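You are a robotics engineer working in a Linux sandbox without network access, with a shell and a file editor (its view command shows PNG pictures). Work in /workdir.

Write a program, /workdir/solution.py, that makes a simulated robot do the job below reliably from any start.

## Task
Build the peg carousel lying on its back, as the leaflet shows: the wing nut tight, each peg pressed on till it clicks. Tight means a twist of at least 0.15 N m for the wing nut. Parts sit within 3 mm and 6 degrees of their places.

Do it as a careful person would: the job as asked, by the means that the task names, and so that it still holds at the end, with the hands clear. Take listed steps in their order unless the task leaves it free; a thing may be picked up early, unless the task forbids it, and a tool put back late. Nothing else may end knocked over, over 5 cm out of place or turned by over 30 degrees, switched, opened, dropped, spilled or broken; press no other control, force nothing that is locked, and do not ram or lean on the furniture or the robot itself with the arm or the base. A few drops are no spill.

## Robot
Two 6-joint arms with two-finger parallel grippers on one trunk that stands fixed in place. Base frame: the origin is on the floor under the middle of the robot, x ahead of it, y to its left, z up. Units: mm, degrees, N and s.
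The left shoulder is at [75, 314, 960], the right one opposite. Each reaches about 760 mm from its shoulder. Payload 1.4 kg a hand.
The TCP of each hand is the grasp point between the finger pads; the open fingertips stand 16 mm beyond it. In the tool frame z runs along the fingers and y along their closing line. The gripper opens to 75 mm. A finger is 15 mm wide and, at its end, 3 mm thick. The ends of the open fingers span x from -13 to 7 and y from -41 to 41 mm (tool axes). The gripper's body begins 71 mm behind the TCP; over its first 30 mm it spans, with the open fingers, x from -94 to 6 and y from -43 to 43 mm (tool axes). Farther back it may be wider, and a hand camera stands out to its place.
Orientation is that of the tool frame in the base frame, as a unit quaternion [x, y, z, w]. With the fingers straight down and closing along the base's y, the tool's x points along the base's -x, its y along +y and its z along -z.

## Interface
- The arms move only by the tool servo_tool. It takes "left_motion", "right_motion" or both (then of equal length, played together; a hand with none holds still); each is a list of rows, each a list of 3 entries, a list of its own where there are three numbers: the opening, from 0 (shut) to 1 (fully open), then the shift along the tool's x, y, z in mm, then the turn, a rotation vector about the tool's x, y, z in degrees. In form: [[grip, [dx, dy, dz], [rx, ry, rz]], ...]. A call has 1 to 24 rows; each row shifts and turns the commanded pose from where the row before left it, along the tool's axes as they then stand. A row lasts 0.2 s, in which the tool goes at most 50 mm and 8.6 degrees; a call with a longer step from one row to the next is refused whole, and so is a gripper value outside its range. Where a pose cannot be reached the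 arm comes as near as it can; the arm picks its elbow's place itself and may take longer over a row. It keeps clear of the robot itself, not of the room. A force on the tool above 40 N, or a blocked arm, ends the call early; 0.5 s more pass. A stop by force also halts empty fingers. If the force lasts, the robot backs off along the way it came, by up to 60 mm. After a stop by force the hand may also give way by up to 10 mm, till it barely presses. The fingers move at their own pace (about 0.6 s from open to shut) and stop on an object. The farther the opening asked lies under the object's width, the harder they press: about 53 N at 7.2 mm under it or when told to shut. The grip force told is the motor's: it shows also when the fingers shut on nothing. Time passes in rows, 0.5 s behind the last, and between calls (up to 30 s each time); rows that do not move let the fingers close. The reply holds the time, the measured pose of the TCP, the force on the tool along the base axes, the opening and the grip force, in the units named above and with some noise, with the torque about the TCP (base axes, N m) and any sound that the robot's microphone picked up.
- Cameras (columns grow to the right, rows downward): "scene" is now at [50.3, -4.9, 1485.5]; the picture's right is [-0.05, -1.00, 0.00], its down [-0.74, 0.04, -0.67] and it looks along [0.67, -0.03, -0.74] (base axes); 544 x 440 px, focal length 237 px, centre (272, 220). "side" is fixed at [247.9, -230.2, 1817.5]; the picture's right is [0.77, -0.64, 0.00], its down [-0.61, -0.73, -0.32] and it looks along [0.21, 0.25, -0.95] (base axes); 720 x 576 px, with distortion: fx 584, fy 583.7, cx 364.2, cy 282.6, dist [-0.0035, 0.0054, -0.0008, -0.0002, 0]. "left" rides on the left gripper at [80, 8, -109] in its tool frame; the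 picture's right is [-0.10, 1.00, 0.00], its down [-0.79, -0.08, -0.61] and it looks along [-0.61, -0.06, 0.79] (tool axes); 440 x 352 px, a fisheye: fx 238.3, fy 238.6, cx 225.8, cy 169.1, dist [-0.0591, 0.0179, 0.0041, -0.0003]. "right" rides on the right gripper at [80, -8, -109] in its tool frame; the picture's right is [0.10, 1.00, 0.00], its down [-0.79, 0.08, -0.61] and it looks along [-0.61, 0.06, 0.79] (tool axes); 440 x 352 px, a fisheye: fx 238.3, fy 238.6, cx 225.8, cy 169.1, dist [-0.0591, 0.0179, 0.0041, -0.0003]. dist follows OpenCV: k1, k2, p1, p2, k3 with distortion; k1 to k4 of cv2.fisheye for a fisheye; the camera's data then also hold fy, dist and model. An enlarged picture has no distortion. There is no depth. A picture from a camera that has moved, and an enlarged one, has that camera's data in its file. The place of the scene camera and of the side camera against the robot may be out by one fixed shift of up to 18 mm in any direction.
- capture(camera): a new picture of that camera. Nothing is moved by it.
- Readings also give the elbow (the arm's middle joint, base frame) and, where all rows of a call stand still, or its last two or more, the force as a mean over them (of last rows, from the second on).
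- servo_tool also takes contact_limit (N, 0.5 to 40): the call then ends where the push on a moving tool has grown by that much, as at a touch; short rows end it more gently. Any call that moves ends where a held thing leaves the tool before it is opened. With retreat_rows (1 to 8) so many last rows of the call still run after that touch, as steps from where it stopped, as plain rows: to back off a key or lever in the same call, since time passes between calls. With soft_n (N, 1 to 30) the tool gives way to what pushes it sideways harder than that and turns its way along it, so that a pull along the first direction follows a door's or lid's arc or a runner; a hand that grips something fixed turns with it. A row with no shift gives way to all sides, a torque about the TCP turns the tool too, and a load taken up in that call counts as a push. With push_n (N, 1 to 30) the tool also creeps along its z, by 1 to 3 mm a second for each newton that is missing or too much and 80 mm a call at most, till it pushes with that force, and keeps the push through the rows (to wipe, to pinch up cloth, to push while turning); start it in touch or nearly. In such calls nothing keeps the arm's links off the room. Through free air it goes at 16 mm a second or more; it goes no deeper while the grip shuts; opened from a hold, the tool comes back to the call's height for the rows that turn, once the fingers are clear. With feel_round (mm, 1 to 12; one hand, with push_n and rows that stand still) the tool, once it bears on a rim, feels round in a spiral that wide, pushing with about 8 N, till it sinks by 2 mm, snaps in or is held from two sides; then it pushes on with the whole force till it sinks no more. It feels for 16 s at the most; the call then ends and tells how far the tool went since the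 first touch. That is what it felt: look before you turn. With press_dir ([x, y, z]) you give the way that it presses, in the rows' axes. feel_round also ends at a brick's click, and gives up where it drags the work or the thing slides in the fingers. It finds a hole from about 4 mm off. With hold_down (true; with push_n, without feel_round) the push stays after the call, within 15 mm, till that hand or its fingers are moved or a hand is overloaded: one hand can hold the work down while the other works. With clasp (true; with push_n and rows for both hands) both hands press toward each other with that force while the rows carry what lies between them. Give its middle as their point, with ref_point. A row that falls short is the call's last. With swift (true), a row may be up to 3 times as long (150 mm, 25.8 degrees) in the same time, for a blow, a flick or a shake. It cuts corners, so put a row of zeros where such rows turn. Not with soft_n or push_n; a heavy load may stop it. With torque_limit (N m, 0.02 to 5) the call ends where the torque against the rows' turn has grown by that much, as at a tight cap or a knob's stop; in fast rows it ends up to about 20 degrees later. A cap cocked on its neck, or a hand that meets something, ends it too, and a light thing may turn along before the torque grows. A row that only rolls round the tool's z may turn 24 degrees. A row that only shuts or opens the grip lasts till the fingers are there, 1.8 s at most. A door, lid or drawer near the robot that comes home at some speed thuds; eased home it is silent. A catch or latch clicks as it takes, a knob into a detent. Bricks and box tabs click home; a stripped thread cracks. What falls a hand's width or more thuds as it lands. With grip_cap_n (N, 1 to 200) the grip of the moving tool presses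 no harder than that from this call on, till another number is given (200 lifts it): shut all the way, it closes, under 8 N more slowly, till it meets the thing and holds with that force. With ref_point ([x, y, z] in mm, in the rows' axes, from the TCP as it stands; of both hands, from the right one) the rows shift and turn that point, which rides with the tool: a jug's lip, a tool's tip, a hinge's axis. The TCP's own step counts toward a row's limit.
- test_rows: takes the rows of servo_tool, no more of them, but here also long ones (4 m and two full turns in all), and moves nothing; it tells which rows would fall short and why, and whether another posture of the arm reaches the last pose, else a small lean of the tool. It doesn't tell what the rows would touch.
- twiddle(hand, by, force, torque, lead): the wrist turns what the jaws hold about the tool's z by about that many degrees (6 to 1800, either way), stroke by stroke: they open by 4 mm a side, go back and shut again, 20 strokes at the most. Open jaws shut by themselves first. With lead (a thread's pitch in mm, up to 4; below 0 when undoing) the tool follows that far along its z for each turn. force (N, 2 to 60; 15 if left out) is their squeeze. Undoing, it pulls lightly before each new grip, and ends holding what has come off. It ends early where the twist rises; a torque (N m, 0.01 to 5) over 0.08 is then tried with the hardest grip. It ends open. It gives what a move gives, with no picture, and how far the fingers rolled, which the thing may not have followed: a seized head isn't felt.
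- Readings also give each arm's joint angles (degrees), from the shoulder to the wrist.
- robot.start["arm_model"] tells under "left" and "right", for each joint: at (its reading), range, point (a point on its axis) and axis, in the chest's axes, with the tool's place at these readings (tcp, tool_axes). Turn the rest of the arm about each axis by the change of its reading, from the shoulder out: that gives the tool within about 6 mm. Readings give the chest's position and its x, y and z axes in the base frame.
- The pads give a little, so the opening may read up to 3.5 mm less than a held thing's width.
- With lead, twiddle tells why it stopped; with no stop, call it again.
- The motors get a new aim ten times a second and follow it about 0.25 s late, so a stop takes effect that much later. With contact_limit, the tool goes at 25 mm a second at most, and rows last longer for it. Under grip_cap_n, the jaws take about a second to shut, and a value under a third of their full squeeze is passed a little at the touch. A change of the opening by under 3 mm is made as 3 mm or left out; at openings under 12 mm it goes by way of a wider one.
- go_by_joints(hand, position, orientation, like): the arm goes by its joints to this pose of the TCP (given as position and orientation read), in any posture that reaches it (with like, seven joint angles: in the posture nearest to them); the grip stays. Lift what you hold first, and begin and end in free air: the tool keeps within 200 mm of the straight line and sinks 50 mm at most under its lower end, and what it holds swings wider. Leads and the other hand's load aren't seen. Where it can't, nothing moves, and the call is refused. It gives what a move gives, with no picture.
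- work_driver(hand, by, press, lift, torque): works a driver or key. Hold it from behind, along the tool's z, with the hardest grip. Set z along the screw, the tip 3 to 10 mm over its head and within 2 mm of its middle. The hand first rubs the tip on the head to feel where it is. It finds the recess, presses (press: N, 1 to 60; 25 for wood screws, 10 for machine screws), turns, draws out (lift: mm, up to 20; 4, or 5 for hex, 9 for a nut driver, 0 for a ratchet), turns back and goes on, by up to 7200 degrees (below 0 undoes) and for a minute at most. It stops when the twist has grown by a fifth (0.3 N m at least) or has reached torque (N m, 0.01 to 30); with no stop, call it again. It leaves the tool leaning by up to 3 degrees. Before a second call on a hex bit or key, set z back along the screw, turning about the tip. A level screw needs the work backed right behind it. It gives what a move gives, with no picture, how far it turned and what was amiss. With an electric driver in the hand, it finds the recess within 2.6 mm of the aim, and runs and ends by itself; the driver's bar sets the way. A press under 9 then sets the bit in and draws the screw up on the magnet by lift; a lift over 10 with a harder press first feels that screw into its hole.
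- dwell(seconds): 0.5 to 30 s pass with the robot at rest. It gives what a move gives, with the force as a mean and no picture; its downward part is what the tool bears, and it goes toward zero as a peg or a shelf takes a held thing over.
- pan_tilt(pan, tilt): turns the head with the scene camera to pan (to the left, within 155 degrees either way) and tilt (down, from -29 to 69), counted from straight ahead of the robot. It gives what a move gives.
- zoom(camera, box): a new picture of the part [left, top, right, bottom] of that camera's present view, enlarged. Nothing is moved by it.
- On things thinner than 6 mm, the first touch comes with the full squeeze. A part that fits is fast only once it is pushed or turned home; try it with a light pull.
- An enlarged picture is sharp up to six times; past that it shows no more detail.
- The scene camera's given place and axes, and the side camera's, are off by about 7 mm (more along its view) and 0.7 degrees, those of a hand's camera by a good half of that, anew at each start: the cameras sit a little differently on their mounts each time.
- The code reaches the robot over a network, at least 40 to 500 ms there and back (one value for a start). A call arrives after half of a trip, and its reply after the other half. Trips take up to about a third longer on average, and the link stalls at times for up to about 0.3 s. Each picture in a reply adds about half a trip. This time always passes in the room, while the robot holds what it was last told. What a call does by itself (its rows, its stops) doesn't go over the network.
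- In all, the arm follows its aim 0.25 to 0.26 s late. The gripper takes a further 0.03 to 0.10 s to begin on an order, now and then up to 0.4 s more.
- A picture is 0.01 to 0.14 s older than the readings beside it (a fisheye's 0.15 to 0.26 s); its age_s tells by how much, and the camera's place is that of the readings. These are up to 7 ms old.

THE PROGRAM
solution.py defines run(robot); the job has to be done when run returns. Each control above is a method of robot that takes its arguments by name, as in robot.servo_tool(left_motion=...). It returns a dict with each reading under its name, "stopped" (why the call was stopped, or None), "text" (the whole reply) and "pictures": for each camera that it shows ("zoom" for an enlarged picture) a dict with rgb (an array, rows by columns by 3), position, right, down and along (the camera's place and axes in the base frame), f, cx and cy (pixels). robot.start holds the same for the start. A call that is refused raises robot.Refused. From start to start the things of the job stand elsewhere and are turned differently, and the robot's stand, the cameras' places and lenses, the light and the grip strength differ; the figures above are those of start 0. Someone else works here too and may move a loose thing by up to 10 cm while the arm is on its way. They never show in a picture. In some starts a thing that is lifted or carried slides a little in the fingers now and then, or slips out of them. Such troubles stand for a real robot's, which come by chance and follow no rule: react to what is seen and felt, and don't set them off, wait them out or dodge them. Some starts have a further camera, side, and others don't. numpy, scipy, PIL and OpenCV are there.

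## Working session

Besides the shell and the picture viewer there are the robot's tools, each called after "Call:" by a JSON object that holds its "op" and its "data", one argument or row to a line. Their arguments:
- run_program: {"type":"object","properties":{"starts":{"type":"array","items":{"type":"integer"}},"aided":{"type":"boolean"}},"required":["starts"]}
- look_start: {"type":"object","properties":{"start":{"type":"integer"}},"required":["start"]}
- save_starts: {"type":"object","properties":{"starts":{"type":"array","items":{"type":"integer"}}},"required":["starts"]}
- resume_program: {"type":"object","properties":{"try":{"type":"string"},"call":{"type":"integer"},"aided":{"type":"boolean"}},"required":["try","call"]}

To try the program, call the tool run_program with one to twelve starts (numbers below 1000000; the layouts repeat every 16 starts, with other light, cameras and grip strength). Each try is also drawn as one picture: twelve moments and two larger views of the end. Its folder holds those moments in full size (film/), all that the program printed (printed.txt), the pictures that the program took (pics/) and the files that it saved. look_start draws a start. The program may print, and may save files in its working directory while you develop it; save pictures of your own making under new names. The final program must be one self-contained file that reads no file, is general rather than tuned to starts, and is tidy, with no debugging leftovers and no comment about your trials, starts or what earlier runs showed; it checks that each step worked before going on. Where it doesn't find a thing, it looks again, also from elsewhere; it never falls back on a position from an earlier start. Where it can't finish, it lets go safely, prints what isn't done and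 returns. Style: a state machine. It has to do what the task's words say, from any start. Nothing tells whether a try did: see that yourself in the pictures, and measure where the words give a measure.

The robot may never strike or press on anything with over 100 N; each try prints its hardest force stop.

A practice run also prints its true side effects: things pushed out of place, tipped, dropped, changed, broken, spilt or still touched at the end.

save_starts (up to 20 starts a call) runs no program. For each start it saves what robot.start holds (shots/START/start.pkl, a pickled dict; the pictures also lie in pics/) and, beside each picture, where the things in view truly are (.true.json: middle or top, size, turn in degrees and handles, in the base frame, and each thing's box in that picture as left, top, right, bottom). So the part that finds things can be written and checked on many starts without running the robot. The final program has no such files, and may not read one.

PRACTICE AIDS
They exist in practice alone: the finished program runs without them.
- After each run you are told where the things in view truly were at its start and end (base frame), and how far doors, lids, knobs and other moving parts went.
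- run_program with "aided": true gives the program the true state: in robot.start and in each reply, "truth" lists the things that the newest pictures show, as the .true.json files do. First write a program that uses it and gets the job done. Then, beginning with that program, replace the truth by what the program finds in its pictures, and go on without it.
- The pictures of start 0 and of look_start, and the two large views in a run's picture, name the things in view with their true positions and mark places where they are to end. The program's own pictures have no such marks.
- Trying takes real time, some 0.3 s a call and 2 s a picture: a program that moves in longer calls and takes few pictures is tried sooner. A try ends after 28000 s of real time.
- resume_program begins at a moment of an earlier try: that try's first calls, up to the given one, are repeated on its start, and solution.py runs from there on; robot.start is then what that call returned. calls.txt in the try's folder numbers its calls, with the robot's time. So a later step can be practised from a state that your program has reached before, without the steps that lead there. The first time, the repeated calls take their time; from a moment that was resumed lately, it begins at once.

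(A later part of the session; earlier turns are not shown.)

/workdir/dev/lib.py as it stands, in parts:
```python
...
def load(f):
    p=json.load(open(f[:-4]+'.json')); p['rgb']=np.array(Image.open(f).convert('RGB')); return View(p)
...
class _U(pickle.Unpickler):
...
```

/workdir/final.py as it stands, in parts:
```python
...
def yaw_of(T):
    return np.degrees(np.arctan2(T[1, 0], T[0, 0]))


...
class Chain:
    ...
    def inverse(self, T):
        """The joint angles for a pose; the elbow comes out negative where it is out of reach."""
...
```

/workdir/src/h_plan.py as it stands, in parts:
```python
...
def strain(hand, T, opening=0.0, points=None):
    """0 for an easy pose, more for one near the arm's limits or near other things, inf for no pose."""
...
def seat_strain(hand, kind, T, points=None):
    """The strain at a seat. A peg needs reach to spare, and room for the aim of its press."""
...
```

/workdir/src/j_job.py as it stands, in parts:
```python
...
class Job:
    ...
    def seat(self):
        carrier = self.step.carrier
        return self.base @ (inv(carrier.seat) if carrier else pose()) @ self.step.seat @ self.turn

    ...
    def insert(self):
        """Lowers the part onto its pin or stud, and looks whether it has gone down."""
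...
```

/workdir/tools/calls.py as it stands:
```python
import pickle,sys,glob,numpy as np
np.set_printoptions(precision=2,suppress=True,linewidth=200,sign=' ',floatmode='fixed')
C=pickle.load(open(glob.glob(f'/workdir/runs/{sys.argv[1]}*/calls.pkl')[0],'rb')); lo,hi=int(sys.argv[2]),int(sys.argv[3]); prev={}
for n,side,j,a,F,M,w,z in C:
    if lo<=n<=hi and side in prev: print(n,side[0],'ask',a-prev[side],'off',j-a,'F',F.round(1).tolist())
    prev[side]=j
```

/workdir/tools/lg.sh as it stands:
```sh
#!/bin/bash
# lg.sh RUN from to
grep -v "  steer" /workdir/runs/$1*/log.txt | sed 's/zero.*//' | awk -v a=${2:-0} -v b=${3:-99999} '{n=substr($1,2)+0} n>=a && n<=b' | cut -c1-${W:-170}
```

Call:
{"op": "run_program", "data": {
  "starts": [109,104,100,112,113,114,115,116,117,118,119,120],
  "aided": true
}}

```text
start 109: the program ran to its end; ended at 1607 s after 928 calls; force stops 0; side effects: none; picture: runs/042_start109/film.png
truly, at the start (base frame, mm): carousel hub middle [436.0, 59.0, 761.0], turned 0.0 degrees; carousel arm middle [316.0, 343.0, 758.0], turned -92.0 degrees; carousel arm middle [359.0, 341.0, 758.0], turned -92.0 degrees; carousel arm middle [402.0, 340.0, 758.0], turned -92.0 degrees; carousel arm middle [445.0, 338.0, 758.0], turned -92.0 degrees; carousel arm middle [488.0, 336.0, 758.0], turned -92.0 degrees; carousel arm middle [531.0, 334.0, 758.0], turned -92.0 degrees; locking disc middle [524.0, -212.0, 749.0], turned -93.0 degrees; swivel peg middle [366.0, -177.0, 781.0], turned -93.0 degrees; swivel peg middle [362.0, -252.0, 781.0], turned -93.0 degrees; swivel peg middle [357.0, -327.0, 781.0], turned -93.0 degrees; swivel peg middle [436.0, -181.0, 781.0], turned -93.0 degrees; swivel peg middle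 [431.0, -256.0, 781.0], turned -93.0 degrees; swivel peg middle [427.0, -331.0, 781.0], turned -93.0 degrees; wing nut middle [518.0, -316.0, 755.0], turned -93.0 degrees; arm tray middle [424.0, 339.0, 746.0], turned -92.0 degrees
truly, at the end (base frame, mm): carousel hub middle [394.0, 37.0, 761.0], turned -104.0 degrees; carousel arm middle [308.0, 93.0, 754.0], turned 139.0 degrees; carousel arm middle [407.0, -3.0, 754.0], turned -45.0 degrees; carousel arm middle [425.0, 66.0, 754.0], turned 17.0 degrees; carousel arm middle [343.0, -21.0, 754.0], turned -101.0 degrees; carousel arm middle [292.0, 26.0, 754.0], turned -161.0 degrees; carousel arm middle [374.0, 114.0, 754.0], turned 77.0 degrees; locking disc middle [359.0, 46.0, 763.0], turned -118.0 degrees; swivel peg middle [248.0, 10.0, 795.0], turned 19.0 degrees; swivel peg middle [334.0, -67.0, 795.0], turned 79.0 degrees; swivel peg middle [385.0, 159.0, 795.0], turned -102.0 degrees; swivel peg middle [272.0, 124.0, 795.0], turned 139.0 degrees; swivel peg middle [469.0, 79.0, 795.0], turned -162.0 degrees; swivel peg middle [441.0, -35.0, 795.0], turned -44.0 degrees; wing nut middle [358.0, 46.0, 779.0], turned 95.0 degrees; arm tray middle [424.0, 339.0, 746.0], turned -92.0 degrees
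The carousel is built.
real 1218 s, cpu 80 s

start 104: the program ran to its end; ended at 1274 s after 835 calls; force stops 0; side effects: none; picture: runs/042_start104/film.png
truly, at the start (base frame, mm): carousel hub middle [422.0, 72.0, 761.0], turned 85.0 degrees; carousel arm middle [318.0, 397.0, 758.0], turned -98.0 degrees; carousel arm middle [361.0, 391.0, 758.0], turned -98.0 degrees; carousel arm middle [403.0, 384.0, 758.0], turned -98.0 degrees; carousel arm middle [446.0, 378.0, 758.0], turned -98.0 degrees; carousel arm middle [488.0, 372.0, 758.0], turned -98.0 degrees; carousel arm middle [531.0, 366.0, 758.0], turned -98.0 degrees; locking disc middle [493.0, -170.0, 749.0], turned -93.0 degrees; swivel peg middle [335.0, -138.0, 781.0], turned -93.0 degrees; swivel peg middle [331.0, -213.0, 781.0], turned -93.0 degrees; swivel peg middle [328.0, -288.0, 781.0], turned -93.0 degrees; swivel peg middle [404.0, -141.0, 781.0], turned -93.0 degrees; swivel peg middle [401.0, -216.0, 781.0], turned -93.0 degrees; swivel peg middle [398.0, -291.0, 781.0], turned -93.0 degrees; wing nut middle [488.0, -275.0, 755.0], turned -93.0 degrees; arm tray middle [425.0, 382.0, 746.0], turned -98.0 degrees
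truly, at the end (base frame, mm): carousel hub middle [346.0, 36.0, 761.0], turned 143.0 degrees; carousel arm middle [424.0, 26.0, 754.0], turned -34.0 degrees; carousel arm middle [374.0, 134.0, 754.0], turned 86.0 degrees; carousel arm middle [311.0, 105.0, 754.0], turned 146.0 degrees; carousel arm middle [305.0, 36.0, 754.0], turned -154.0 degrees; carousel arm middle [362.0, -4.0, 754.0], turned -94.0 degrees; carousel arm middle [430.0, 94.0, 754.0], turned 26.0 degrees; locking disc middle [369.0, 65.0, 763.0], turned 99.0 degrees; swivel peg middle [472.0, 115.0, 795.0], turned 27.0 degrees; swivel peg middle [263.0, 15.0, 795.0], turned -153.0 degrees; swivel peg middle [359.0, -50.0, 795.0], turned -93.0 degrees; swivel peg middle [377.0, 181.0, 795.0], turned -94.0 degrees; swivel peg middle [272.0, 131.0, 795.0], turned 146.0 degrees; swivel peg middle [463.0, 0.0, 795.0], turned 146.0 degrees; wing nut middle [368.0, 65.0, 779.0], turned -13.0 degrees; arm tray middle [425.0, 382.0, 746.0], turned -98.0 degrees
The carousel is built.
real 997 s, cpu 69 s

start 100: the program ran to its end; ended at 1569 s after 1006 calls; force stops 0; side effects: none; picture: runs/042_start100/film.png
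truly, at the start (base frame, mm): carousel hub middle [621.0, -77.0, 761.0], turned -98.0 degrees; carousel arm middle [417.0, 230.0, 758.0], turned -90.0 degrees; carousel arm middle [460.0, 230.0, 758.0], turned -90.0 degrees; carousel arm middle [503.0, 230.0, 758.0], turned -90.0 degrees; carousel arm middle [546.0, 230.0, 758.0], turned -90.0 degrees; carousel arm middle [589.0, 230.0, 758.0], turned -90.0 degrees; carousel arm middle [632.0, 230.0, 758.0], turned -90.0 degrees; locking disc middle [600.0, -320.0, 749.0], turned -90.0 degrees; swivel peg middle [440.0, -295.0, 781.0], turned -90.0 degrees; swivel peg middle [440.0, -370.0, 781.0], turned -90.0 degrees; swivel peg middle [440.0, -445.0, 781.0], turned -90.0 degrees; swivel peg middle [510.0, -295.0, 781.0], turned -90.0 degrees; swivel peg middle [510.0, -370.0, 781.0], turned -90.0 degrees; swivel peg middle [510.0, -445.0, 781.0], turned -90.0 degrees; wing nut middle [600.0, -425.0, 755.0], turned -90.0 degrees; peg tray middle [525.0, -370.0, 746.0], turned -90.0 degrees
truly, at the end (base frame, mm): carousel hub middle [495.0, -66.0, 761.0], turned -87.0 degrees; carousel arm middle [401.0, -107.0, 754.0], turned -145.0 degrees; carousel arm middle [516.0, -30.0, 754.0], turned 34.0 degrees; carousel arm middle [520.0, -99.0, 754.0], turned -27.0 degrees; carousel arm middle [396.0, -38.0, 754.0], turned 156.0 degrees; carousel arm middle [463.0, -137.0, 754.0], turned -86.0 degrees; carousel arm middle [453.0, 1.0, 754.0], turned 96.0 degrees; locking disc middle [458.0, -67.0, 763.0], turned -132.0 degrees; swivel peg middle [554.0, -4.0, 795.0], turned -146.0 degrees; swivel peg middle [363.0, -134.0, 795.0], turned 36.0 degrees; swivel peg middle [448.0, 48.0, 795.0], turned 95.0 degrees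; swivel peg middle [353.0, -19.0, 795.0], turned 156.0 degrees; swivel peg middle [466.0, -184.0, 795.0], turned -86.0 degrees; swivel peg middle [561.0, -121.0, 795.0], turned -27.0 degrees; wing nut middle [458.0, -68.0, 779.0], turned 109.0 degrees; peg tray middle [522.0, -370.0, 746.0], turned -90.0 degrees
shift_hub: the hub is out of reach
release: the arm is not to be seen on its seat
shift_hub: a part is not where it was seen before
The carousel is built.
real 1219 s, cpu 117 s

start 112: the program ran to its end; ended at 1570 s after 877 calls; force stops 0; side effects: none; picture: runs/042_start112/film.png
truly, at the start (base frame, mm): carousel hub middle [474.0, 116.0, 761.0], turned 79.0 degrees; carousel arm middle [414.0, 337.0, 758.0], turned -95.0 degrees; carousel arm middle [457.0, 333.0, 758.0], turned -95.0 degrees; carousel arm middle [500.0, 330.0, 758.0], turned -95.0 degrees; carousel arm middle [543.0, 326.0, 758.0], turned -95.0 degrees; carousel arm middle [586.0, 323.0, 758.0], turned -95.0 degrees; carousel arm middle [629.0, 319.0, 758.0], turned -95.0 degrees; locking disc middle [623.0, -160.0, 749.0], turned -91.0 degrees; swivel peg middle [463.0, -133.0, 781.0], turned -91.0 degrees; swivel peg middle [462.0, -208.0, 781.0], turned -91.0 degrees; swivel peg middle [462.0, -283.0, 781.0], turned -91.0 degrees; swivel peg middle [533.0, -134.0, 781.0], turned -91.0 degrees; swivel peg middle [532.0, -209.0, 781.0], turned -91.0 degrees; swivel peg middle [532.0, -284.0, 781.0], turned -91.0 degrees; wing nut middle [622.0, -265.0, 755.0], turned -91.0 degrees; arm tray middle [522.0, 328.0, 746.0], turned -95.0 degrees
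truly, at the end (base frame, mm): carousel hub middle [456.0, 29.0, 761.0], turned -145.0 degrees; carousel arm middle [426.0, 128.0, 754.0], turned 98.0 degrees; carousel arm middle [379.0, 17.0, 754.0], turned -142.0 degrees; carousel arm middle [442.0, -10.0, 754.0], turned -83.0 degrees; carousel arm middle [497.0, 31.0, 754.0], turned -24.0 degrees; carousel arm middle [371.0, 86.0, 754.0], turned 158.0 degrees; carousel arm middle [490.0, 101.0, 754.0], turned 38.0 degrees; locking disc middle [435.0, 59.0, 763.0], turned 161.0 degrees; swivel peg middle [420.0, 174.0, 795.0], turned 99.0 degrees; swivel peg middle [540.0, 11.0, 795.0], turned 156.0 degrees; swivel peg middle [527.0, 130.0, 795.0], turned -141.0 degrees; swivel peg middle [343.0, -12.0, 795.0], turned -142.0 degrees; swivel peg middle [328.0, 104.0, 795.0], turned 159.0 degrees; swivel peg middle [448.0, -56.0, 795.0], turned -82.0 degrees; wing nut middle [435.0, 59.0, 779.0], turned 68.0 degrees; arm tray middle [522.0, 328.0, 746.0], turned -95.0 degrees
shift_hub: a part is not where it was seen before
The carousel is built.
real 1170 s, cpu 90 s

start 113: the program ran to its end; ended at 1712 s after 949 calls; force stops 0; side effects: none; picture: runs/042_start113/film.png
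truly, at the start (base frame, mm): carousel hub middle [491.0, -51.0, 761.0], turned -141.0 degrees; carousel arm middle [371.0, 279.0, 758.0], turned -100.0 degrees; carousel arm middle [414.0, 272.0, 758.0], turned -100.0 degrees; carousel arm middle [456.0, 265.0, 758.0], turned -100.0 degrees; carousel arm middle [499.0, 257.0, 758.0], turned -100.0 degrees; carousel arm middle [541.0, 250.0, 758.0], turned -100.0 degrees; carousel arm middle [583.0, 243.0, 758.0], turned -100.0 degrees; locking disc middle [550.0, -270.0, 749.0], turned -90.0 degrees; swivel peg middle [390.0, -245.0, 781.0], turned -90.0 degrees; swivel peg middle [390.0, -320.0, 781.0], turned -90.0 degrees; swivel peg middle [390.0, -395.0, 781.0], turned -90.0 degrees; swivel peg middle [460.0, -245.0, 781.0], turned -90.0 degrees; swivel peg middle [460.0, -320.0, 781.0], turned -90.0 degrees; swivel peg middle [460.0, -395.0, 781.0], turned -90.0 degrees; wing nut middle [550.0, -375.0, 755.0], turned -90.0 degrees; arm tray middle [477.0, 261.0, 746.0], turned -100.0 degrees
truly, at the end (base frame, mm): carousel hub middle [389.0, 6.0, 761.0], turned 36.0 degrees; carousel arm middle [418.0, -92.0, 754.0], turned -84.0 degrees; carousel arm middle [467.0, 18.0, 754.0], turned 37.0 degrees; carousel arm middle [347.0, 4.0, 754.0], turned 156.0 degrees; carousel arm middle [402.0, 45.0, 754.0], turned 98.0 degrees; carousel arm middle [474.0, -52.0, 754.0], turned -24.0 degrees; carousel arm middle [355.0, -64.0, 754.0], turned -145.0 degrees; locking disc middle [411.0, -24.0, 763.0], turned 19.0 degrees; swivel peg middle [305.0, 23.0, 795.0], turned 156.0 degrees; swivel peg middle [504.0, 46.0, 795.0], turned -143.0 degrees; swivel peg middle [423.0, -139.0, 795.0], turned -83.0 degrees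; swivel peg middle [316.0, -91.0, 795.0], turned 36.0 degrees; swivel peg middle [396.0, 91.0, 795.0], turned 98.0 degrees; swivel peg middle [517.0, -71.0, 795.0], turned -24.0 degrees; wing nut middle [411.0, -23.0, 779.0], turned 26.0 degrees; peg tray middle [472.0, -320.0, 746.0], turned -90.0 degrees
The carousel is built.
real 1310 s, cpu 82 s

start 114: the program ran to its end; ended at 1384 s after 912 calls; force stops 0; side effects: none; picture: runs/042_start114/film.png
truly, at the start (base frame, mm): carousel hub middle [490.0, -85.0, 761.0], turned -25.0 degrees; carousel arm middle [366.0, 189.0, 758.0], turned -82.0 degrees; carousel arm middle [409.0, 195.0, 758.0], turned -82.0 degrees; carousel arm middle [451.0, 201.0, 758.0], turned -82.0 degrees; carousel arm middle [494.0, 207.0, 758.0], turned -82.0 degrees; carousel arm middle [536.0, 213.0, 758.0], turned -82.0 degrees; carousel arm middle [579.0, 219.0, 758.0], turned -82.0 degrees; locking disc middle [553.0, -370.0, 749.0], turned -91.0 degrees; swivel peg middle [394.0, -340.0, 781.0], turned -91.0 degrees; swivel peg middle [392.0, -415.0, 781.0], turned -91.0 degrees; swivel peg middle [390.0, -490.0, 781.0], turned -91.0 degrees; swivel peg middle [464.0, -342.0, 781.0], turned -91.0 degrees; swivel peg middle [462.0, -417.0, 781.0], turned -91.0 degrees; swivel peg middle [460.0, -492.0, 781.0], turned -91.0 degrees; wing nut middle [550.0, -474.0, 755.0], turned -91.0 degrees; peg tray middle [477.0, -418.0, 746.0], turned -91.0 degrees
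truly, at the end (base frame, mm): carousel hub middle [407.0, -75.0, 761.0], turned 12.0 degrees; carousel arm middle [394.0, -177.0, 754.0], turned -106.0 degrees; carousel arm middle [367.0, -60.0, 754.0], turned 134.0 degrees; carousel arm middle [435.0, -45.0, 754.0], turned 73.0 degrees; carousel arm middle [482.0, -95.0, 754.0], turned 14.0 degrees; carousel arm middle [461.0, -161.0, 754.0], turned -46.0 degrees; carousel arm middle [347.0, -127.0, 754.0], turned -165.0 degrees; locking disc middle [415.0, -111.0, 763.0], turned 104.0 degrees; swivel peg middle [335.0, -27.0, 795.0], turned 134.0 degrees; swivel peg middle [381.0, -222.0, 795.0], turned 74.0 degrees; swivel peg middle [527.0, -84.0, 795.0], turned 14.0 degrees; swivel peg middle [494.0, -195.0, 795.0], turned 135.0 degrees; swivel peg middle [448.0, 0.0, 795.0], turned 73.0 degrees; swivel peg middle [302.0, -138.0, 795.0], turned 15.0 degrees; wing nut middle [414.0, -111.0, 779.0], turned -149.0 degrees; peg tray middle [475.0, -417.0, 746.0], turned -92.0 degrees
The carousel is built.
real 1109 s, cpu 83 s

start 115: the program ran to its end; ended at 1555 s after 963 calls; force stops 0; side effects: none; picture: runs/042_start115/film.png
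truly, at the start (base frame, mm): carousel hub middle [525.0, 50.0, 761.0], turned 180.0 degrees; carousel arm middle [417.0, 357.0, 758.0], turned -88.0 degrees; carousel arm middle [460.0, 358.0, 758.0], turned -88.0 degrees; carousel arm middle [503.0, 360.0, 758.0], turned -88.0 degrees; carousel arm middle [546.0, 362.0, 758.0], turned -88.0 degrees; carousel arm middle [589.0, 364.0, 758.0], turned -88.0 degrees; carousel arm middle [632.0, 365.0, 758.0], turned -88.0 degrees; locking disc middle [588.0, -211.0, 749.0], turned -89.0 degrees; swivel peg middle [427.0, -189.0, 781.0], turned -89.0 degrees; swivel peg middle [429.0, -264.0, 781.0], turned -89.0 degrees; swivel peg middle [430.0, -339.0, 781.0], turned -89.0 degrees; swivel peg middle [497.0, -188.0, 781.0], turned -89.0 degrees; swivel peg middle [499.0, -263.0, 781.0], turned -89.0 degrees; swivel peg middle [500.0, -338.0, 781.0], turned -89.0 degrees; wing nut middle [590.0, -316.0, 755.0], turned -89.0 degrees; peg tray middle [514.0, -262.0, 746.0], turned -89.0 degrees
truly, at the end (base frame, mm): carousel hub middle [415.0, -9.0, 761.0], turned 126.0 degrees; carousel arm middle [471.0, 77.0, 754.0], turned 69.0 degrees; carousel arm middle [416.0, -50.0, 754.0], turned -115.0 degrees; carousel arm middle [403.0, 68.0, 754.0], turned 129.0 degrees; carousel arm middle [376.0, 6.0, 754.0], turned -175.0 degrees; carousel arm middle [513.0, 22.0, 754.0], turned 9.0 degrees; carousel arm middle [486.0, -42.0, 754.0], turned -52.0 degrees; locking disc middle [446.0, 13.0, 763.0], turned 107.0 degrees; swivel peg middle [559.0, 29.0, 795.0], turned 10.0 degrees; swivel peg middle [488.0, 121.0, 795.0], turned -111.0 degrees; swivel peg middle [374.0, 104.0, 795.0], turned 129.0 degrees;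 swivel peg middle [397.0, -92.0, 795.0], turned 66.0 degrees; swivel peg middle [330.0, 2.0, 795.0], turned -175.0 degrees; swivel peg middle [515.0, -79.0, 795.0], turned -51.0 degrees; wing nut middle [445.0, 13.0, 779.0], turned -37.0 degrees; arm tray middle [524.0, 361.0, 746.0], turned -88.0 degrees
shift_hub: stopped in row 5 (left hand): the held thing left the tool; the commanded pose is now the measured one
press: stopped in row 3 (right hand): the arm was blocked; the commanded pose is now the measured one
The carousel is built.
real 1254 s, cpu 103 s

start 116: the program ran to its end; ended at 1448 s after 889 calls; force stops 0; side effects: none; picture: runs/042_start116/film.png
truly, at the start (base frame, mm): carousel hub middle [621.0, -77.0, 761.0], turned -98.0 degrees; carousel arm middle [417.0, 230.0, 758.0], turned -90.0 degrees; carousel arm middle [460.0, 230.0, 758.0], turned -90.0 degrees; carousel arm middle [503.0, 230.0, 758.0], turned -90.0 degrees; carousel arm middle [546.0, 230.0, 758.0], turned -90.0 degrees; carousel arm middle [589.0, 230.0, 758.0], turned -90.0 degrees; carousel arm middle [632.0, 230.0, 758.0], turned -90.0 degrees; locking disc middle [600.0, -320.0, 749.0], turned -90.0 degrees; swivel peg middle [440.0, -295.0, 781.0], turned -90.0 degrees; swivel peg middle [440.0, -370.0, 781.0], turned -90.0 degrees; swivel peg middle [440.0, -445.0, 781.0], turned -90.0 degrees; swivel peg middle [510.0, -295.0, 781.0], turned -90.0 degrees; swivel peg middle [510.0, -370.0, 781.0], turned -90.0 degrees; swivel peg middle [510.0, -445.0, 781.0], turned -90.0 degrees; wing nut middle [600.0, -425.0, 755.0], turned -90.0 degrees; peg tray middle [525.0, -370.0, 746.0], turned -90.0 degrees
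truly, at the end (base frame, mm): carousel hub middle [498.0, -71.0, 761.0], turned -88.0 degrees; carousel arm middle [404.0, -111.0, 754.0], turned -145.0 degrees; carousel arm middle [520.0, -36.0, 754.0], turned 31.0 degrees; carousel arm middle [522.0, -105.0, 754.0], turned -29.0 degrees; carousel arm middle [465.0, -141.0, 754.0], turned -87.0 degrees; carousel arm middle [399.0, -42.0, 754.0], turned 156.0 degrees; carousel arm middle [456.0, -4.0, 754.0], turned 95.0 degrees; locking disc middle [461.0, -72.0, 763.0], turned -132.0 degrees; swivel peg middle [560.0, -12.0, 795.0], turned -148.0 degrees; swivel peg middle [356.0, -23.0, 795.0], turned 156.0 degrees; swivel peg middle [452.0, 43.0, 795.0], turned 96.0 degrees; swivel peg middle [365.0, -139.0, 795.0], turned 36.0 degrees; swivel peg middle [467.0, -188.0, 795.0], turned -86.0 degrees; swivel peg middle [563.0, -128.0, 795.0], turned -29.0 degrees; wing nut middle [461.0, -72.0, 779.0], turned 113.0 degrees; peg tray middle [522.0, -370.0, 746.0], turned -90.0 degrees
The carousel is built.
real 1080 s, cpu 78 s

start 117: the program ran to its end; ended at 1457 s after 861 calls; force stops 0; side effects: none; picture: runs/042_start117/film.png
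truly, at the start (base frame, mm): carousel hub middle [524.0, -21.0, 761.0], turned -149.0 degrees; carousel arm middle [418.0, 246.0, 758.0], turned -87.0 degrees; carousel arm middle [460.0, 248.0, 758.0], turned -87.0 degrees; carousel arm middle [503.0, 250.0, 758.0], turned -87.0 degrees; carousel arm middle [546.0, 252.0, 758.0], turned -87.0 degrees; carousel arm middle [589.0, 254.0, 758.0], turned -87.0 degrees; carousel arm middle [632.0, 256.0, 758.0], turned -87.0 degrees; locking disc middle [620.0, -278.0, 749.0], turned -97.0 degrees; swivel peg middle [465.0, -233.0, 781.0], turned -97.0 degrees; swivel peg middle [455.0, -307.0, 781.0], turned -97.0 degrees; swivel peg middle [446.0, -381.0, 781.0], turned -97.0 degrees; swivel peg middle [534.0, -242.0, 781.0], turned -97.0 degrees; swivel peg middle [525.0, -316.0, 781.0], turned -97.0 degrees; swivel peg middle [515.0, -390.0, 781.0], turned -97.0 degrees; wing nut middle [607.0, -382.0, 755.0], turned -97.0 degrees; peg tray middle [540.0, -318.0, 746.0], turned -97.0 degrees
truly, at the end (base frame, mm): carousel hub middle [427.0, -50.0, 761.0], turned 122.0 degrees; carousel arm middle [528.0, -27.0, 754.0], turned 4.0 degrees; carousel arm middle [425.0, -91.0, 754.0], turned -120.0 degrees; carousel arm middle [389.0, -32.0, 754.0], turned 180.0 degrees; carousel arm middle [421.0, 27.0, 754.0], turned 124.0 degrees; carousel arm middle [490.0, 31.0, 754.0], turned 64.0 degrees; carousel arm middle [497.0, -89.0, 754.0], turned -56.0 degrees; locking disc middle [459.0, -31.0, 763.0], turned 66.0 degrees; swivel peg middle [402.0, -132.0, 795.0], turned 60.0 degrees; swivel peg middle [575.0, -24.0, 795.0], turned 4.0 degrees; swivel peg middle [395.0, 66.0, 795.0], turned 124.0 degrees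; swivel peg middle [510.0, 73.0, 795.0], turned -115.0 degrees; swivel peg middle [342.0, -32.0, 795.0], turned 1.0 degrees; swivel peg middle [523.0, -128.0, 795.0], turned -55.0 degrees; wing nut middle [459.0, -31.0, 779.0], turned -39.0 degrees; peg tray middle [538.0, -318.0, 746.0], turned -97.0 degrees
The carousel is built.
real 1117 s, cpu 82 s

start 118: the program ran to its end; ended at 1479 s after 877 calls; force stops 0; side effects: none; picture: runs/042_start118/film.png
truly, at the start (base frame, mm): carousel hub middle [584.0, -132.0, 761.0], turned -67.0 degrees; carousel arm middle [415.0, 192.0, 758.0], turned -89.0 degrees; carousel arm middle [458.0, 193.0, 758.0], turned -89.0 degrees; carousel arm middle [501.0, 193.0, 758.0], turned -89.0 degrees; carousel arm middle [544.0, 194.0, 758.0], turned -89.0 degrees; carousel arm middle [587.0, 194.0, 758.0], turned -89.0 degrees; carousel arm middle [630.0, 195.0, 758.0], turned -89.0 degrees; locking disc middle [576.0, -353.0, 749.0], turned -85.0 degrees; swivel peg middle [414.0, -342.0, 781.0], turned -85.0 degrees; swivel peg middle [421.0, -417.0, 781.0], turned -85.0 degrees; swivel peg middle [427.0, -491.0, 781.0], turned -85.0 degrees; swivel peg middle [484.0, -336.0, 781.0], turned -85.0 degrees; swivel peg middle [491.0, -410.0, 781.0], turned -85.0 degrees; swivel peg middle [497.0, -485.0, 781.0], turned -85.0 degrees; wing nut middle [585.0, -457.0, 755.0], turned -85.0 degrees; arm tray middle [523.0, 194.0, 746.0], turned -89.0 degrees
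truly, at the end (base frame, mm): carousel hub middle [488.0, -90.0, 761.0], turned -58.0 degrees; carousel arm middle [387.0, -113.0, 754.0], turned -176.0 degrees; carousel arm middle [488.0, -48.0, 754.0], turned 63.0 degrees; carousel arm middle [526.0, -106.0, 754.0], turned 3.0 degrees; carousel arm middle [494.0, -167.0, 754.0], turned -56.0 degrees; carousel arm middle [425.0, -170.0, 754.0], turned -117.0 degrees; carousel arm middle [419.0, -51.0, 754.0], turned 124.0 degrees; locking disc middle [456.0, -109.0, 763.0], turned 46.0 degrees; swivel peg middle [404.0, -212.0, 795.0], turned -116.0 degrees; swivel peg middle [341.0, -116.0, 795.0], turned 5.0 degrees; swivel peg middle [392.0, -12.0, 795.0], turned -57.0 degrees; swivel peg middle [509.0, -6.0, 795.0], turned -117.0 degrees; swivel peg middle [572.0, -104.0, 795.0], turned 4.0 degrees; swivel peg middle [521.0, -206.0, 795.0], turned -55.0 degrees; wing nut middle [456.0, -109.0, 779.0], turned 143.0 degrees; peg tray middle [505.0, -409.0, 746.0], turned -85.0 degrees
The carousel is built.
real 1127 s, cpu 91 s

start 119: the program ran to its end; ended at 1413 s after 915 calls; force stops 0; side effects: none; picture: runs/042_start119/film.png
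truly, at the start (base frame, mm): carousel hub middle [427.0, -163.0, 761.0], turned 138.0 degrees; carousel arm middle [271.0, 167.0, 758.0], turned -97.0 degrees; carousel arm middle [314.0, 162.0, 758.0], turned -97.0 degrees; carousel arm middle [357.0, 157.0, 758.0], turned -97.0 degrees; carousel arm middle [400.0, 152.0, 758.0], turned -97.0 degrees; carousel arm middle [442.0, 146.0, 758.0], turned -97.0 degrees; carousel arm middle [485.0, 141.0, 758.0], turned -97.0 degrees; locking disc middle [450.0, -370.0, 749.0], turned -90.0 degrees; swivel peg middle [290.0, -345.0, 781.0], turned -90.0 degrees; swivel peg middle [290.0, -420.0, 781.0], turned -90.0 degrees; swivel peg middle [290.0, -495.0, 781.0], turned -90.0 degrees; swivel peg middle [360.0, -345.0, 781.0], turned -90.0 degrees; swivel peg middle [360.0, -420.0, 781.0], turned -90.0 degrees; swivel peg middle [360.0, -495.0, 781.0], turned -90.0 degrees; wing nut middle [450.0, -475.0, 755.0], turned -90.0 degrees; arm tray middle [378.0, 154.0, 746.0], turned -97.0 degrees
truly, at the end (base frame, mm): carousel hub middle [319.0, -143.0, 761.0], turned 118.0 degrees; carousel arm middle [421.0, -129.0, 754.0], turned -3.0 degrees; carousel arm middle [319.0, -64.0, 754.0], turned 117.0 degrees; carousel arm middle [316.0, -185.0, 754.0], turned -120.0 degrees; carousel arm middle [282.0, -125.0, 754.0], turned -179.0 degrees; carousel arm middle [385.0, -186.0, 754.0], turned -60.0 degrees; carousel arm middle [388.0, -67.0, 754.0], turned 58.0 degrees; locking disc middle [351.0, -126.0, 763.0], turned 159.0 degrees; swivel peg middle [293.0, -226.0, 795.0], turned -118.0 degrees; swivel peg middle [467.0, -131.0, 795.0], turned -2.0 degrees; swivel peg middle [298.0, -23.0, 795.0], turned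 117.0 degrees; swivel peg middle [413.0, -28.0, 795.0], turned -122.0 degrees; swivel peg middle [409.0, -226.0, 795.0], turned -59.0 degrees; swivel peg middle [236.0, -126.0, 795.0], turned 1.0 degrees; wing nut middle [352.0, -126.0, 779.0], turned -48.0 degrees; peg tray middle [375.0, -419.0, 746.0], turned -90.0 degrees
fetch: a part is not where it was seen before
The carousel is built.
real 1080 s, cpu 99 s

start 120: the program ran to its end; ended at 440 s after 295 calls; force stops 0; side effects: none; picture: runs/042_start120/film.png
truly, at the start (base frame, mm): carousel hub middle [422.0, 72.0, 761.0], turned 85.0 degrees; carousel arm middle [318.0, 397.0, 758.0], turned -98.0 degrees; carousel arm middle [361.0, 391.0, 758.0], turned -98.0 degrees; carousel arm middle [403.0, 384.0, 758.0], turned -98.0 degrees; carousel arm middle [446.0, 378.0, 758.0], turned -98.0 degrees; carousel arm middle [488.0, 372.0, 758.0], turned -98.0 degrees; carousel arm middle [531.0, 366.0, 758.0], turned -98.0 degrees; locking disc middle [493.0, -170.0, 749.0], turned -93.0 degrees; swivel peg middle [335.0, -138.0, 781.0], turned -93.0 degrees; swivel peg middle [331.0, -213.0, 781.0], turned -93.0 degrees; swivel peg middle [328.0, -288.0, 781.0], turned -93.0 degrees; swivel peg middle [404.0, -141.0, 781.0], turned -93.0 degrees; swivel peg middle [401.0, -216.0, 781.0], turned -93.0 degrees; swivel peg middle [398.0, -291.0, 781.0], turned -93.0 degrees; wing nut middle [488.0, -275.0, 755.0], turned -93.0 degrees; arm tray middle [425.0, 382.0, 746.0], turned -98.0 degrees
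truly, at the end (base frame, mm): carousel hub middle [347.0, 96.0, 761.0], turned 32.0 degrees; carousel arm middle [427.0, 30.0, 754.0], turned -30.0 degrees; carousel arm middle [403.0, 358.0, 758.0], turned -116.0 degrees; carousel arm middle [425.0, 100.0, 754.0], turned 29.0 degrees; carousel arm middle [365.0, 133.0, 754.0], turned 90.0 degrees; carousel arm middle [305.0, 97.0, 754.0], turned 152.0 degrees; carousel arm middle [369.0, -4.0, 754.0], turned -87.0 degrees; locking disc middle [493.0, -170.0, 749.0], turned -93.0 degrees; swivel peg middle [335.0, -138.0, 781.0], turned -93.0 degrees; swivel peg middle [331.0, -213.0, 781.0], turned -93.0 degrees; swivel peg middle [328.0, -288.0, 781.0], turned -93.0 degrees; swivel peg middle [404.0, -141.0, 781.0], turned -93.0 degrees; swivel peg middle [401.0, -216.0, 781.0], turned -93.0 degrees; swivel peg middle [398.0, -291.0, 781.0], turned -93.0 degrees; wing nut middle [488.0, -275.0, 755.0], turned -93.0 degrees; arm tray middle [425.0, 382.0, 746.0], turned -98.0 degrees
fetch: a part is not where it was seen before
fetch: no arm is to be had
fetch: no arm is to be had
fetch: no arm is to be had
fetch: no arm is to be had
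fetch: no arm is to be had
Not done: arm, disc, wing nut, peg, peg, peg, peg, peg, peg, tightening the wing nut
real 317 s, cpu 52 s
```

```bash
cd /workdir && W=200 tools/lg.sh 042_start120 215 300 | head -50; python - <<'E'
import sys,glob; sys.path.insert(0,'/workdir/dev')
import lib
from lib import *
fs=sorted(glob.glob('/workdir/runs/042_start120/ck_*.pkl'))
for f in fs[::-1]:
    job,name=lib._U(open(f,'rb')).load()
    if name=='fetch': break
t=job.table; h=job.hand
part=[p for p in t.loose if p.kind is ARMS][0]
print(f,part.T[:3,3],yaw_of(part.T),t.hub[:3,3],yaw_of(t.hub@job.step.seat))
for g,sq,c in ARMS.grasps[::7]:
    print(h.chain.inverse(part.T@g),strain(h,part.T@g), h.chain.inverse(t.hub@job.step.seat@sq), seat_strain(h,ARMS,t.hub@job.step.seat@sq))
E
```

```text
[215] reset [ 0.2  0.1 -0.1  0.2  0.1  0.2] 299.70
[217] TROUBLE a part is not where it was seen before
[217] STATE recover
[218] TRUTH [('carousel hub', [347.0, 96.0, 761.0], 32.0, 0), ('carousel arm', [427.0, 30.0, 754.0], -30.0, 0), ('carousel arm', [403.0, 358.0, 758.0], -116.0, 0), ('carousel arm', [425.0, 100.0, 754.
[218] STATE survey
[226] hub 1.51 0.90 449 [-0.5  3.8  2.5] [-0.2  0.2 -3.4]
[227] seated [(1, 0.87), (1, 0.93), (1, 0.92), (1, 0.89), (1, 0.92), (0, 0.25), (0, 0.29), (0, 0.43), (0, 0.25), (0, 0.13), (0, 0.09), (0, 0.13), (0, 0.18), (0, 0.13)]
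[227] spot 2 [0.93, 0.93, 0.94, 0.94, 0.95, 0.96]
[227] spot 3 [0.99]
[227] spot 1 [0.93]
[227] spot 4 [0.99]
[227] STATE plan
[227] plan arm [0.] [366.2  63.2] 91.63 site [366.  63.] 0.29 edge 228.00
[227] STATE locate
[230] reset [ 0.   0.  -0.1  0.   0.  -0. ] 327.80
[232] sight 0.66 577 raw [-2.4  1.8  2. ] now [-1.8  2.5] -1.21 
[232] STATE fetch
[232] TROUBLE no arm is to be had
[232] STATE recover
[233] TRUTH [('carousel hub', [347.0, 96.0, 761.0], 32.0, 0), ('carousel arm', [427.0, 30.0, 754.0], -30.0, 0), ('carousel arm', [403.0, 358.0, 758.0], -116.0, 0), ('carousel arm', [425.0, 100.0, 754.
[233] STATE survey
[241] hub 1.49 0.91 445 [0.1 5.5 3.2] [-0.4  0.5 -3.6]
[242] seated [(1, 0.88), (1, 0.93), (1, 0.91), (1, 0.89), (1, 0.93), (0, 0.27), (0, 0.31), (0, 0.42), (0, 0.29), (0, 0.11), (0, 0.08), (0, 0.07), (0, 0.15), (0, 0.14)]
[242] spot 2 [0.9, 0.91, 0.91, 0.92, 0.94, 0.94]
[242] spot 3 [0.99]
[242] spot 1 [0.94]
[242] spot 4 [0.98]
[242] STATE plan
[242] plan arm [0.1] [364.5  65.7] 91.42 site [364.5  65.7] 0.00 edge 226.00
[242] STATE locate
[245] reset [-0.1  0.1 -0.1  0.1 -0.1  0. ] 353.60
[247] sight 0.63 638 raw [-0.5  0.   1.7] now [0.  0.9] -0.91 
[247] STATE fetch
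[247] TROUBLE no arm is to be had
[247] STATE recover
[248] TRUTH [('carousel hub', [347.0, 96.0, 761.0], 32.0, 0), ('carousel arm', [427.0, 30.0, 754.0], -30.0, 0), ('carousel arm', [403.0, 358.0, 758.0], -116.0, 0), ('carousel arm', [425.0, 100.0, 754.
[248] STATE survey
[256] hub 1.48 0.91 449 [0.9 3.3 2.3] [-0.   0.2 -3.3]
[257] seated [(1, 0.85), (1, 0.94), (1, 0.92), (1, 0.89), (1, 0.92), (0, 0.26), (0, 0.31), (0, 0.41), (0, 0.26), (0, 0.12), (0, 0.08), (0, 0.12), (0, 0.16), (0, 0.13)]
[257] spot 2 [0.93, 0.93, 0.93, 0.93, 0.95, 0.96]
[257] spot 3 [0.98]
[257] spot 1 [0.95]
[257] spot 4 [0.98]
[257] STATE plan
[257] plan arm [0.] [364.6  66.6] 91.71 site [363.  66.] 0.39 edge 226.00
[257] STATE locate
[260] reset [-0.1 -0.1  0.1 -0.1 -0.   0. ] 379.70
[262] sight 0.64 632 raw [0.1 0.  1.7] now [0.6 0.8] -1.13 
[262] STATE fetch
[262] TROUBLE no arm is to be had
/workdir/runs/042_start120/ck_0213.pkl [326.5 445.5 744. ] -98.41571648918524 [365.9  62.8 740. ] -149.68287058473896
[ 13.3  20.5 121.9  38.7  -2.6 112.1] inf [-52.6  37.8  93.5  49.7  -2.6  97.4] 0.41812376859230654
[ 18.2  22.1 117.9  44.7   4.6 117.2] inf [-48.9  38.2  91.6  52.8   5.3 101.3] 1.587130252558535
[ 20.5  23.4 115.7  47.9   7.9 119.8] inf [-47.   38.8  90.3  54.7   9.1 103.3] 2.204788928370627
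[ 22.7  25.  113.2  51.3  11.1 122.5] inf [-45.1  39.6  88.8  56.8  12.9 105.5] 2.85026952455473
[ 24.3  26.4 111.2  54.   13.4 124.5] inf [-43.7  40.4  87.5  58.6  15.7 107.2] 3.3554231919537156
[ 25.8  27.9 109.2  56.8  15.5 126.6] inf [-42.4  41.4  86.1  60.5  18.4 108.9] 3.8809258822316806
[ 27.3  29.7 107.   59.7  17.5 128.7] inf [-41.   42.5  84.5  62.5  21.1 110.8] 4.428988497952268
[ 28.7  31.5 104.7  62.6  19.5 130.9] inf [-39.8  43.7  82.9  64.7  23.6 112.7] inf
[ 31.3  35.6 100.   68.8  23.  135.4] inf [-37.3  46.7  79.1  69.7  28.6 116.8] inf
```

```bash
cd /workdir && for s in 100 112 115 119; do echo == $s; grep -n -B7 TROUBLE runs/042_start$s/log.txt | grep -v "  steer" | sed 's/zero.*//' | cut -d- -f2- | cut -c1-190; done
```

```text
== 100
[11] spot 4 [0.97, 0.98, 0.98, 0.99, 0.99, 1.0]
[11] STATE plan
[11] plan arm [inf] [581.7 -58.4] -37.95 site [432. -33.] 635.66 edge 320.00
[11] STATE locate
[14] reset [-0.1 -0.1  0.1 -0.  -0.  -0. ] 27.60
[16] sight 0.84 1109 raw [  2.   -1.5 -13.7] now [  6.9 -12.3] 0.48 
[16] STATE shift_hub
16:[16] TROUBLE the hub is out of reach
-
[81] entered [-1.2  2.6  4.6] [-2.7  2.7  1.2]
[83] held 0.79 52 [ 0.2  0.  -0.1] [ 0.2 -0.2 -0.3]
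[84] hub fit 0.69 1038
[84] measure off [0.1 0.2 1.8] [ 0.6 -0.4 -1.5] base 740.90 [ 0.5 -0.3] TRUE [-0.9 -0.3  1. ] tilt 1 
[84] force [0.  1.  0.9]
[84] STATE release
[88] released 0.44 192 [ 1.4 -0.1 -1.4] [-0.9 -0.3  0.1]
89:[88] TROUBLE the arm is not to be seen on its seat
-
[209] plan arm [inf] [439.2 -49. ] -26.72 site [438. -51.] 2.74 edge 325.84
[212] STATE locate
[215] reset [ 0.1 -0.2  0.2 -0.2  0.3  0. ] 319.30
[217] sight 0.65 782 raw [1.7 7.1 0. ] now [1.9 6.5] 0.98 
[217] STATE shift_hub
[217] shift right [441.2 -42.4] -25.75 to [441. -45.] 94.25 grasp [0. 0. 0.]
[219] reset [ 0. -0.  0.  0.  0.  0.] 326.10
242:[222] TROUBLE a part is not where it was seen before
== 112
[11] plan arm [inf] [512.1  91. ] 138.27 site [438.  45.] 824.33 edge 326.00
[11] STATE locate
[14] reset [-0.1 -0.1  0.1 -0.1 -0.   0.1] 29.40
[16] sight 0.59 1191 raw [-3.8 26.1 -3.2] now [-1.4 17.6] -0.97 
[16] STATE shift_hub
[16] shift left [510.8 108.6] 137.30 to [438.  63.] 2.30 grasp [  0.   0. -60.]
[19] reset [-0.1 -0.   0.1 -0.   0.  -0.1] 40.10
18:[21] TROUBLE a part is not where it was seen before
== 115
[24] grasp error [ 1.1  0.2 -0.2] [-0.3 -0.2 -0.3]
[25] width 6.70
[27]    !! ['stopped in row 5 (left hand): the held thing left the tool; the commanded pose is now the measured one'] {}
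26:[27] TROUBLE stopped in row 5 (left hand): the held thing left the tool; the commanded pose is now the measured one
-
[698] press 13 [-0.5 -0.2 11.2] [-2.4 -1.5  7. ]
[699] press 17 [-2.  -1.7 14.5] [-3.3 -1.6  6. ]
[700] press 20 [ 2.5  1.4 19.2] [-2.6 -2.1  5.3]
[701] press 23 [ 1.   0.3 21.3] [-3.7 -3.8  3.5]
[702] press 26 [-2.8 -1.6 23.5] [-4.2 -4.4  2.8]
[703] press 29 [ 1.5  0.9 27.2] [-4.  -4.7  1.7]
[704]    !! ['stopped in row 3 (right hand): the arm was blocked; the commanded pose is now the measured one'] {}
694:[704] TROUBLE stopped in row 3 (right hand): the arm was blocked; the commanded pose is now the measured one
== 119
[252] force [ 1.2 -1.1  1.6]
[252] STATE release
[256] released 0.98 246 [-0.2 -0.2 -1.5] [-0.6  0.6 -0.3]
[256] STATE plan
[256] plan arm [1.6] [ 318.7 -119.2] -132.71 site [ 327. -120.] 7.37 edge 187.68
[256] STATE fetch
[259] reset [-0. -0.  0. -0. -0. -0.] 364.40
291:[261] TROUBLE a part is not where it was seen before
```

```bash
cd /workdir && W=220 tools/lg.sh 042_start115 16 60 | head -40; python tools/calls.py 042_start115 22 30; grep -l "left the tool" runs/*/printed.txt
```

```text
[16] sight 0.69 1187 raw [16.9 16.4 -1. ] now [18.4 15.3] 0.74 
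[16] STATE shift_hub
[16] shift left [525.8  86.4] -119.69 to [438.  15.] -4.69 grasp [0. 0. 0.]
[19] reset [ 0.   0.  -0.1  0.1  0.  -0.1] 36.60
[20] sight 0.64 1110 raw [-0.8 -0.3  0.3] now [-0.5 -0.6] -0.06 
[24] grasp error [ 1.1  0.2 -0.2] [-0.3 -0.2 -0.3]
[25] width 6.70
[27]    !! ['stopped in row 5 (left hand): the held thing left the tool; the commanded pose is now the measured one'] {}
[27] TROUBLE stopped in row 5 (left hand): the held thing left the tool; the commanded pose is now the measured one
[27] STATE recover
[28] TRUTH [('carousel hub', [488.0, 40.0, 761.0], -83.0, 0), ('carousel arm', [417.0, 357.0, 758.0], -88.0, 0), ('carousel arm', [460.0, 358.0, 758.0], -88.0, 0), ('carousel arm', [503.0, 360.0, 758.0], -88.0, 0), ('car
[31] STATE survey
[39] hub 1.83 0.89 687 [-0.2  4.2 -0.5] [-0.2 -0.6 -3.8]
[40] seated [(0, 0.18), (0, 0.18), (0, 0.11), (0, 0.18), (0, 0.16), (0, 0.08), (0, 0.28), (0, 0.45), (0, 0.0), (0, 0.0), (0, 0.0), (0, 0.0), (0, 0.0), (0, 0.0)]
[40] spot 2 [0.9, 0.9, 0.91, 0.92, 0.93, 0.98]
[40] spot 3 [0.89]
[40] spot 1 [0.95]
[40] spot 4 [0.98, 0.98, 0.98, 0.98, 0.98, 0.98]
[40] STATE plan
[40] plan arm [0.] [451.3  36. ] -23.76 site [438.  15.] 30.46 edge 326.00
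[40] STATE locate
[43] reset [-0.1 -0.   0.   0.  -0.  -0. ] 81.70
[45] sight 0.66 1199 raw [ 1.6 -1.2  0.2] now [ 1.7 -0.8] 1.02 
[45] STATE fetch
[47] reset [ 0.  -0.1  0.1 -0.1 -0.1 -0.1] 89.20
[48] sight 0.96 251 raw [-5.3  0.9  0.6] now [-4.4  0.2] 1.14 
[48] grasp arm [457.6 407.8] 0.41 29 [0. 0. 0.]
[50] sight 0.88 208 raw [ 0.2 -0.1  0.1] now [ 0.5 -0.4] -0.20 
[52] grasp error [ 0.2 -1.4  1.2] [ 0.5 -0.2 -0. ]
[53] width 13.00
[53] STATE carry
[55] STATE look_down
[56] reset [ 0.1  0.2 -0.3  0.2  0.1  0.1] 104.20
[57] held 0.94 100 [ 0.5 -0.1 -0.6] [ 0.2 -0.1 -0. ]
[59] hub fit 0.83 961
[59] measure off [ 0.3  2.5 35.5] [0.9 0.5 0.9] base 740.02 [0.  0.1] TRUE [-0.1  2.3 35. ] tilt 1 
[59] STATE align
22 l ask [ 0.00 -0.00  0.00 -0.59  0.42  0.00] off [ 0.02 -0.01  0.04  0.07 -0.13 -0.07] F [1.2, -1.2, -0.6]
23 l ask [-0.10  1.33  1.21 -2.31 -0.09  0.25] off [ 0.10 -0.14  0.28  0.24 -0.00  0.00] F [-7.0, 4.9, 0.2]
24 l ask [ 0.00  0.00 -0.00 -0.46  0.30  0.00] off [ 0.10 -0.20  0.29 -0.28 -0.05 -0.05] F [0.2, 0.1, -0.6]
25 l ask [-0.10  0.20 -0.29  0.28  0.05  0.05] off [ 0.06 -0.21  0.30 -0.28 -0.05 -0.10] F [3.0, -1.5, 0.2]
26 l ask [ -3.99  -2.63  -7.29   9.16  -1.15 -89.51] off [ 0.43  0.86  0.80 -0.57  0.93  2.01] F [1.3, -0.1, -2.2]
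27 l ask [ -1.42   1.16   4.93  -6.24  -0.39 -32.53] off [ 0.62 -1.09 -4.95  6.26  0.12 11.04] F [0.2, -1.6, -0.3]
28 l ask [ 0.00  0.00  0.00 -0.00  0.00  0.00] off [ 0.05 -0.17  0.34 -0.23  0.10  0.17] F [0.0, 0.2, -0.2]
29 l ask [ 0.00  0.00  0.00 -0.00  0.00  0.00] off [ 0.00  0.00  0.00  0.00  0.00 -0.00] F [-1.2, -0.6, 0.8]
30 l ask [ 0.00  0.00 -0.00 -0.00  0.00  0.00] off [ 0.03  0.16 -0.30  0.25  0.05  0.04] F [-1.1, 0.5, -0.5]
runs/042_start115/printed.txt
```

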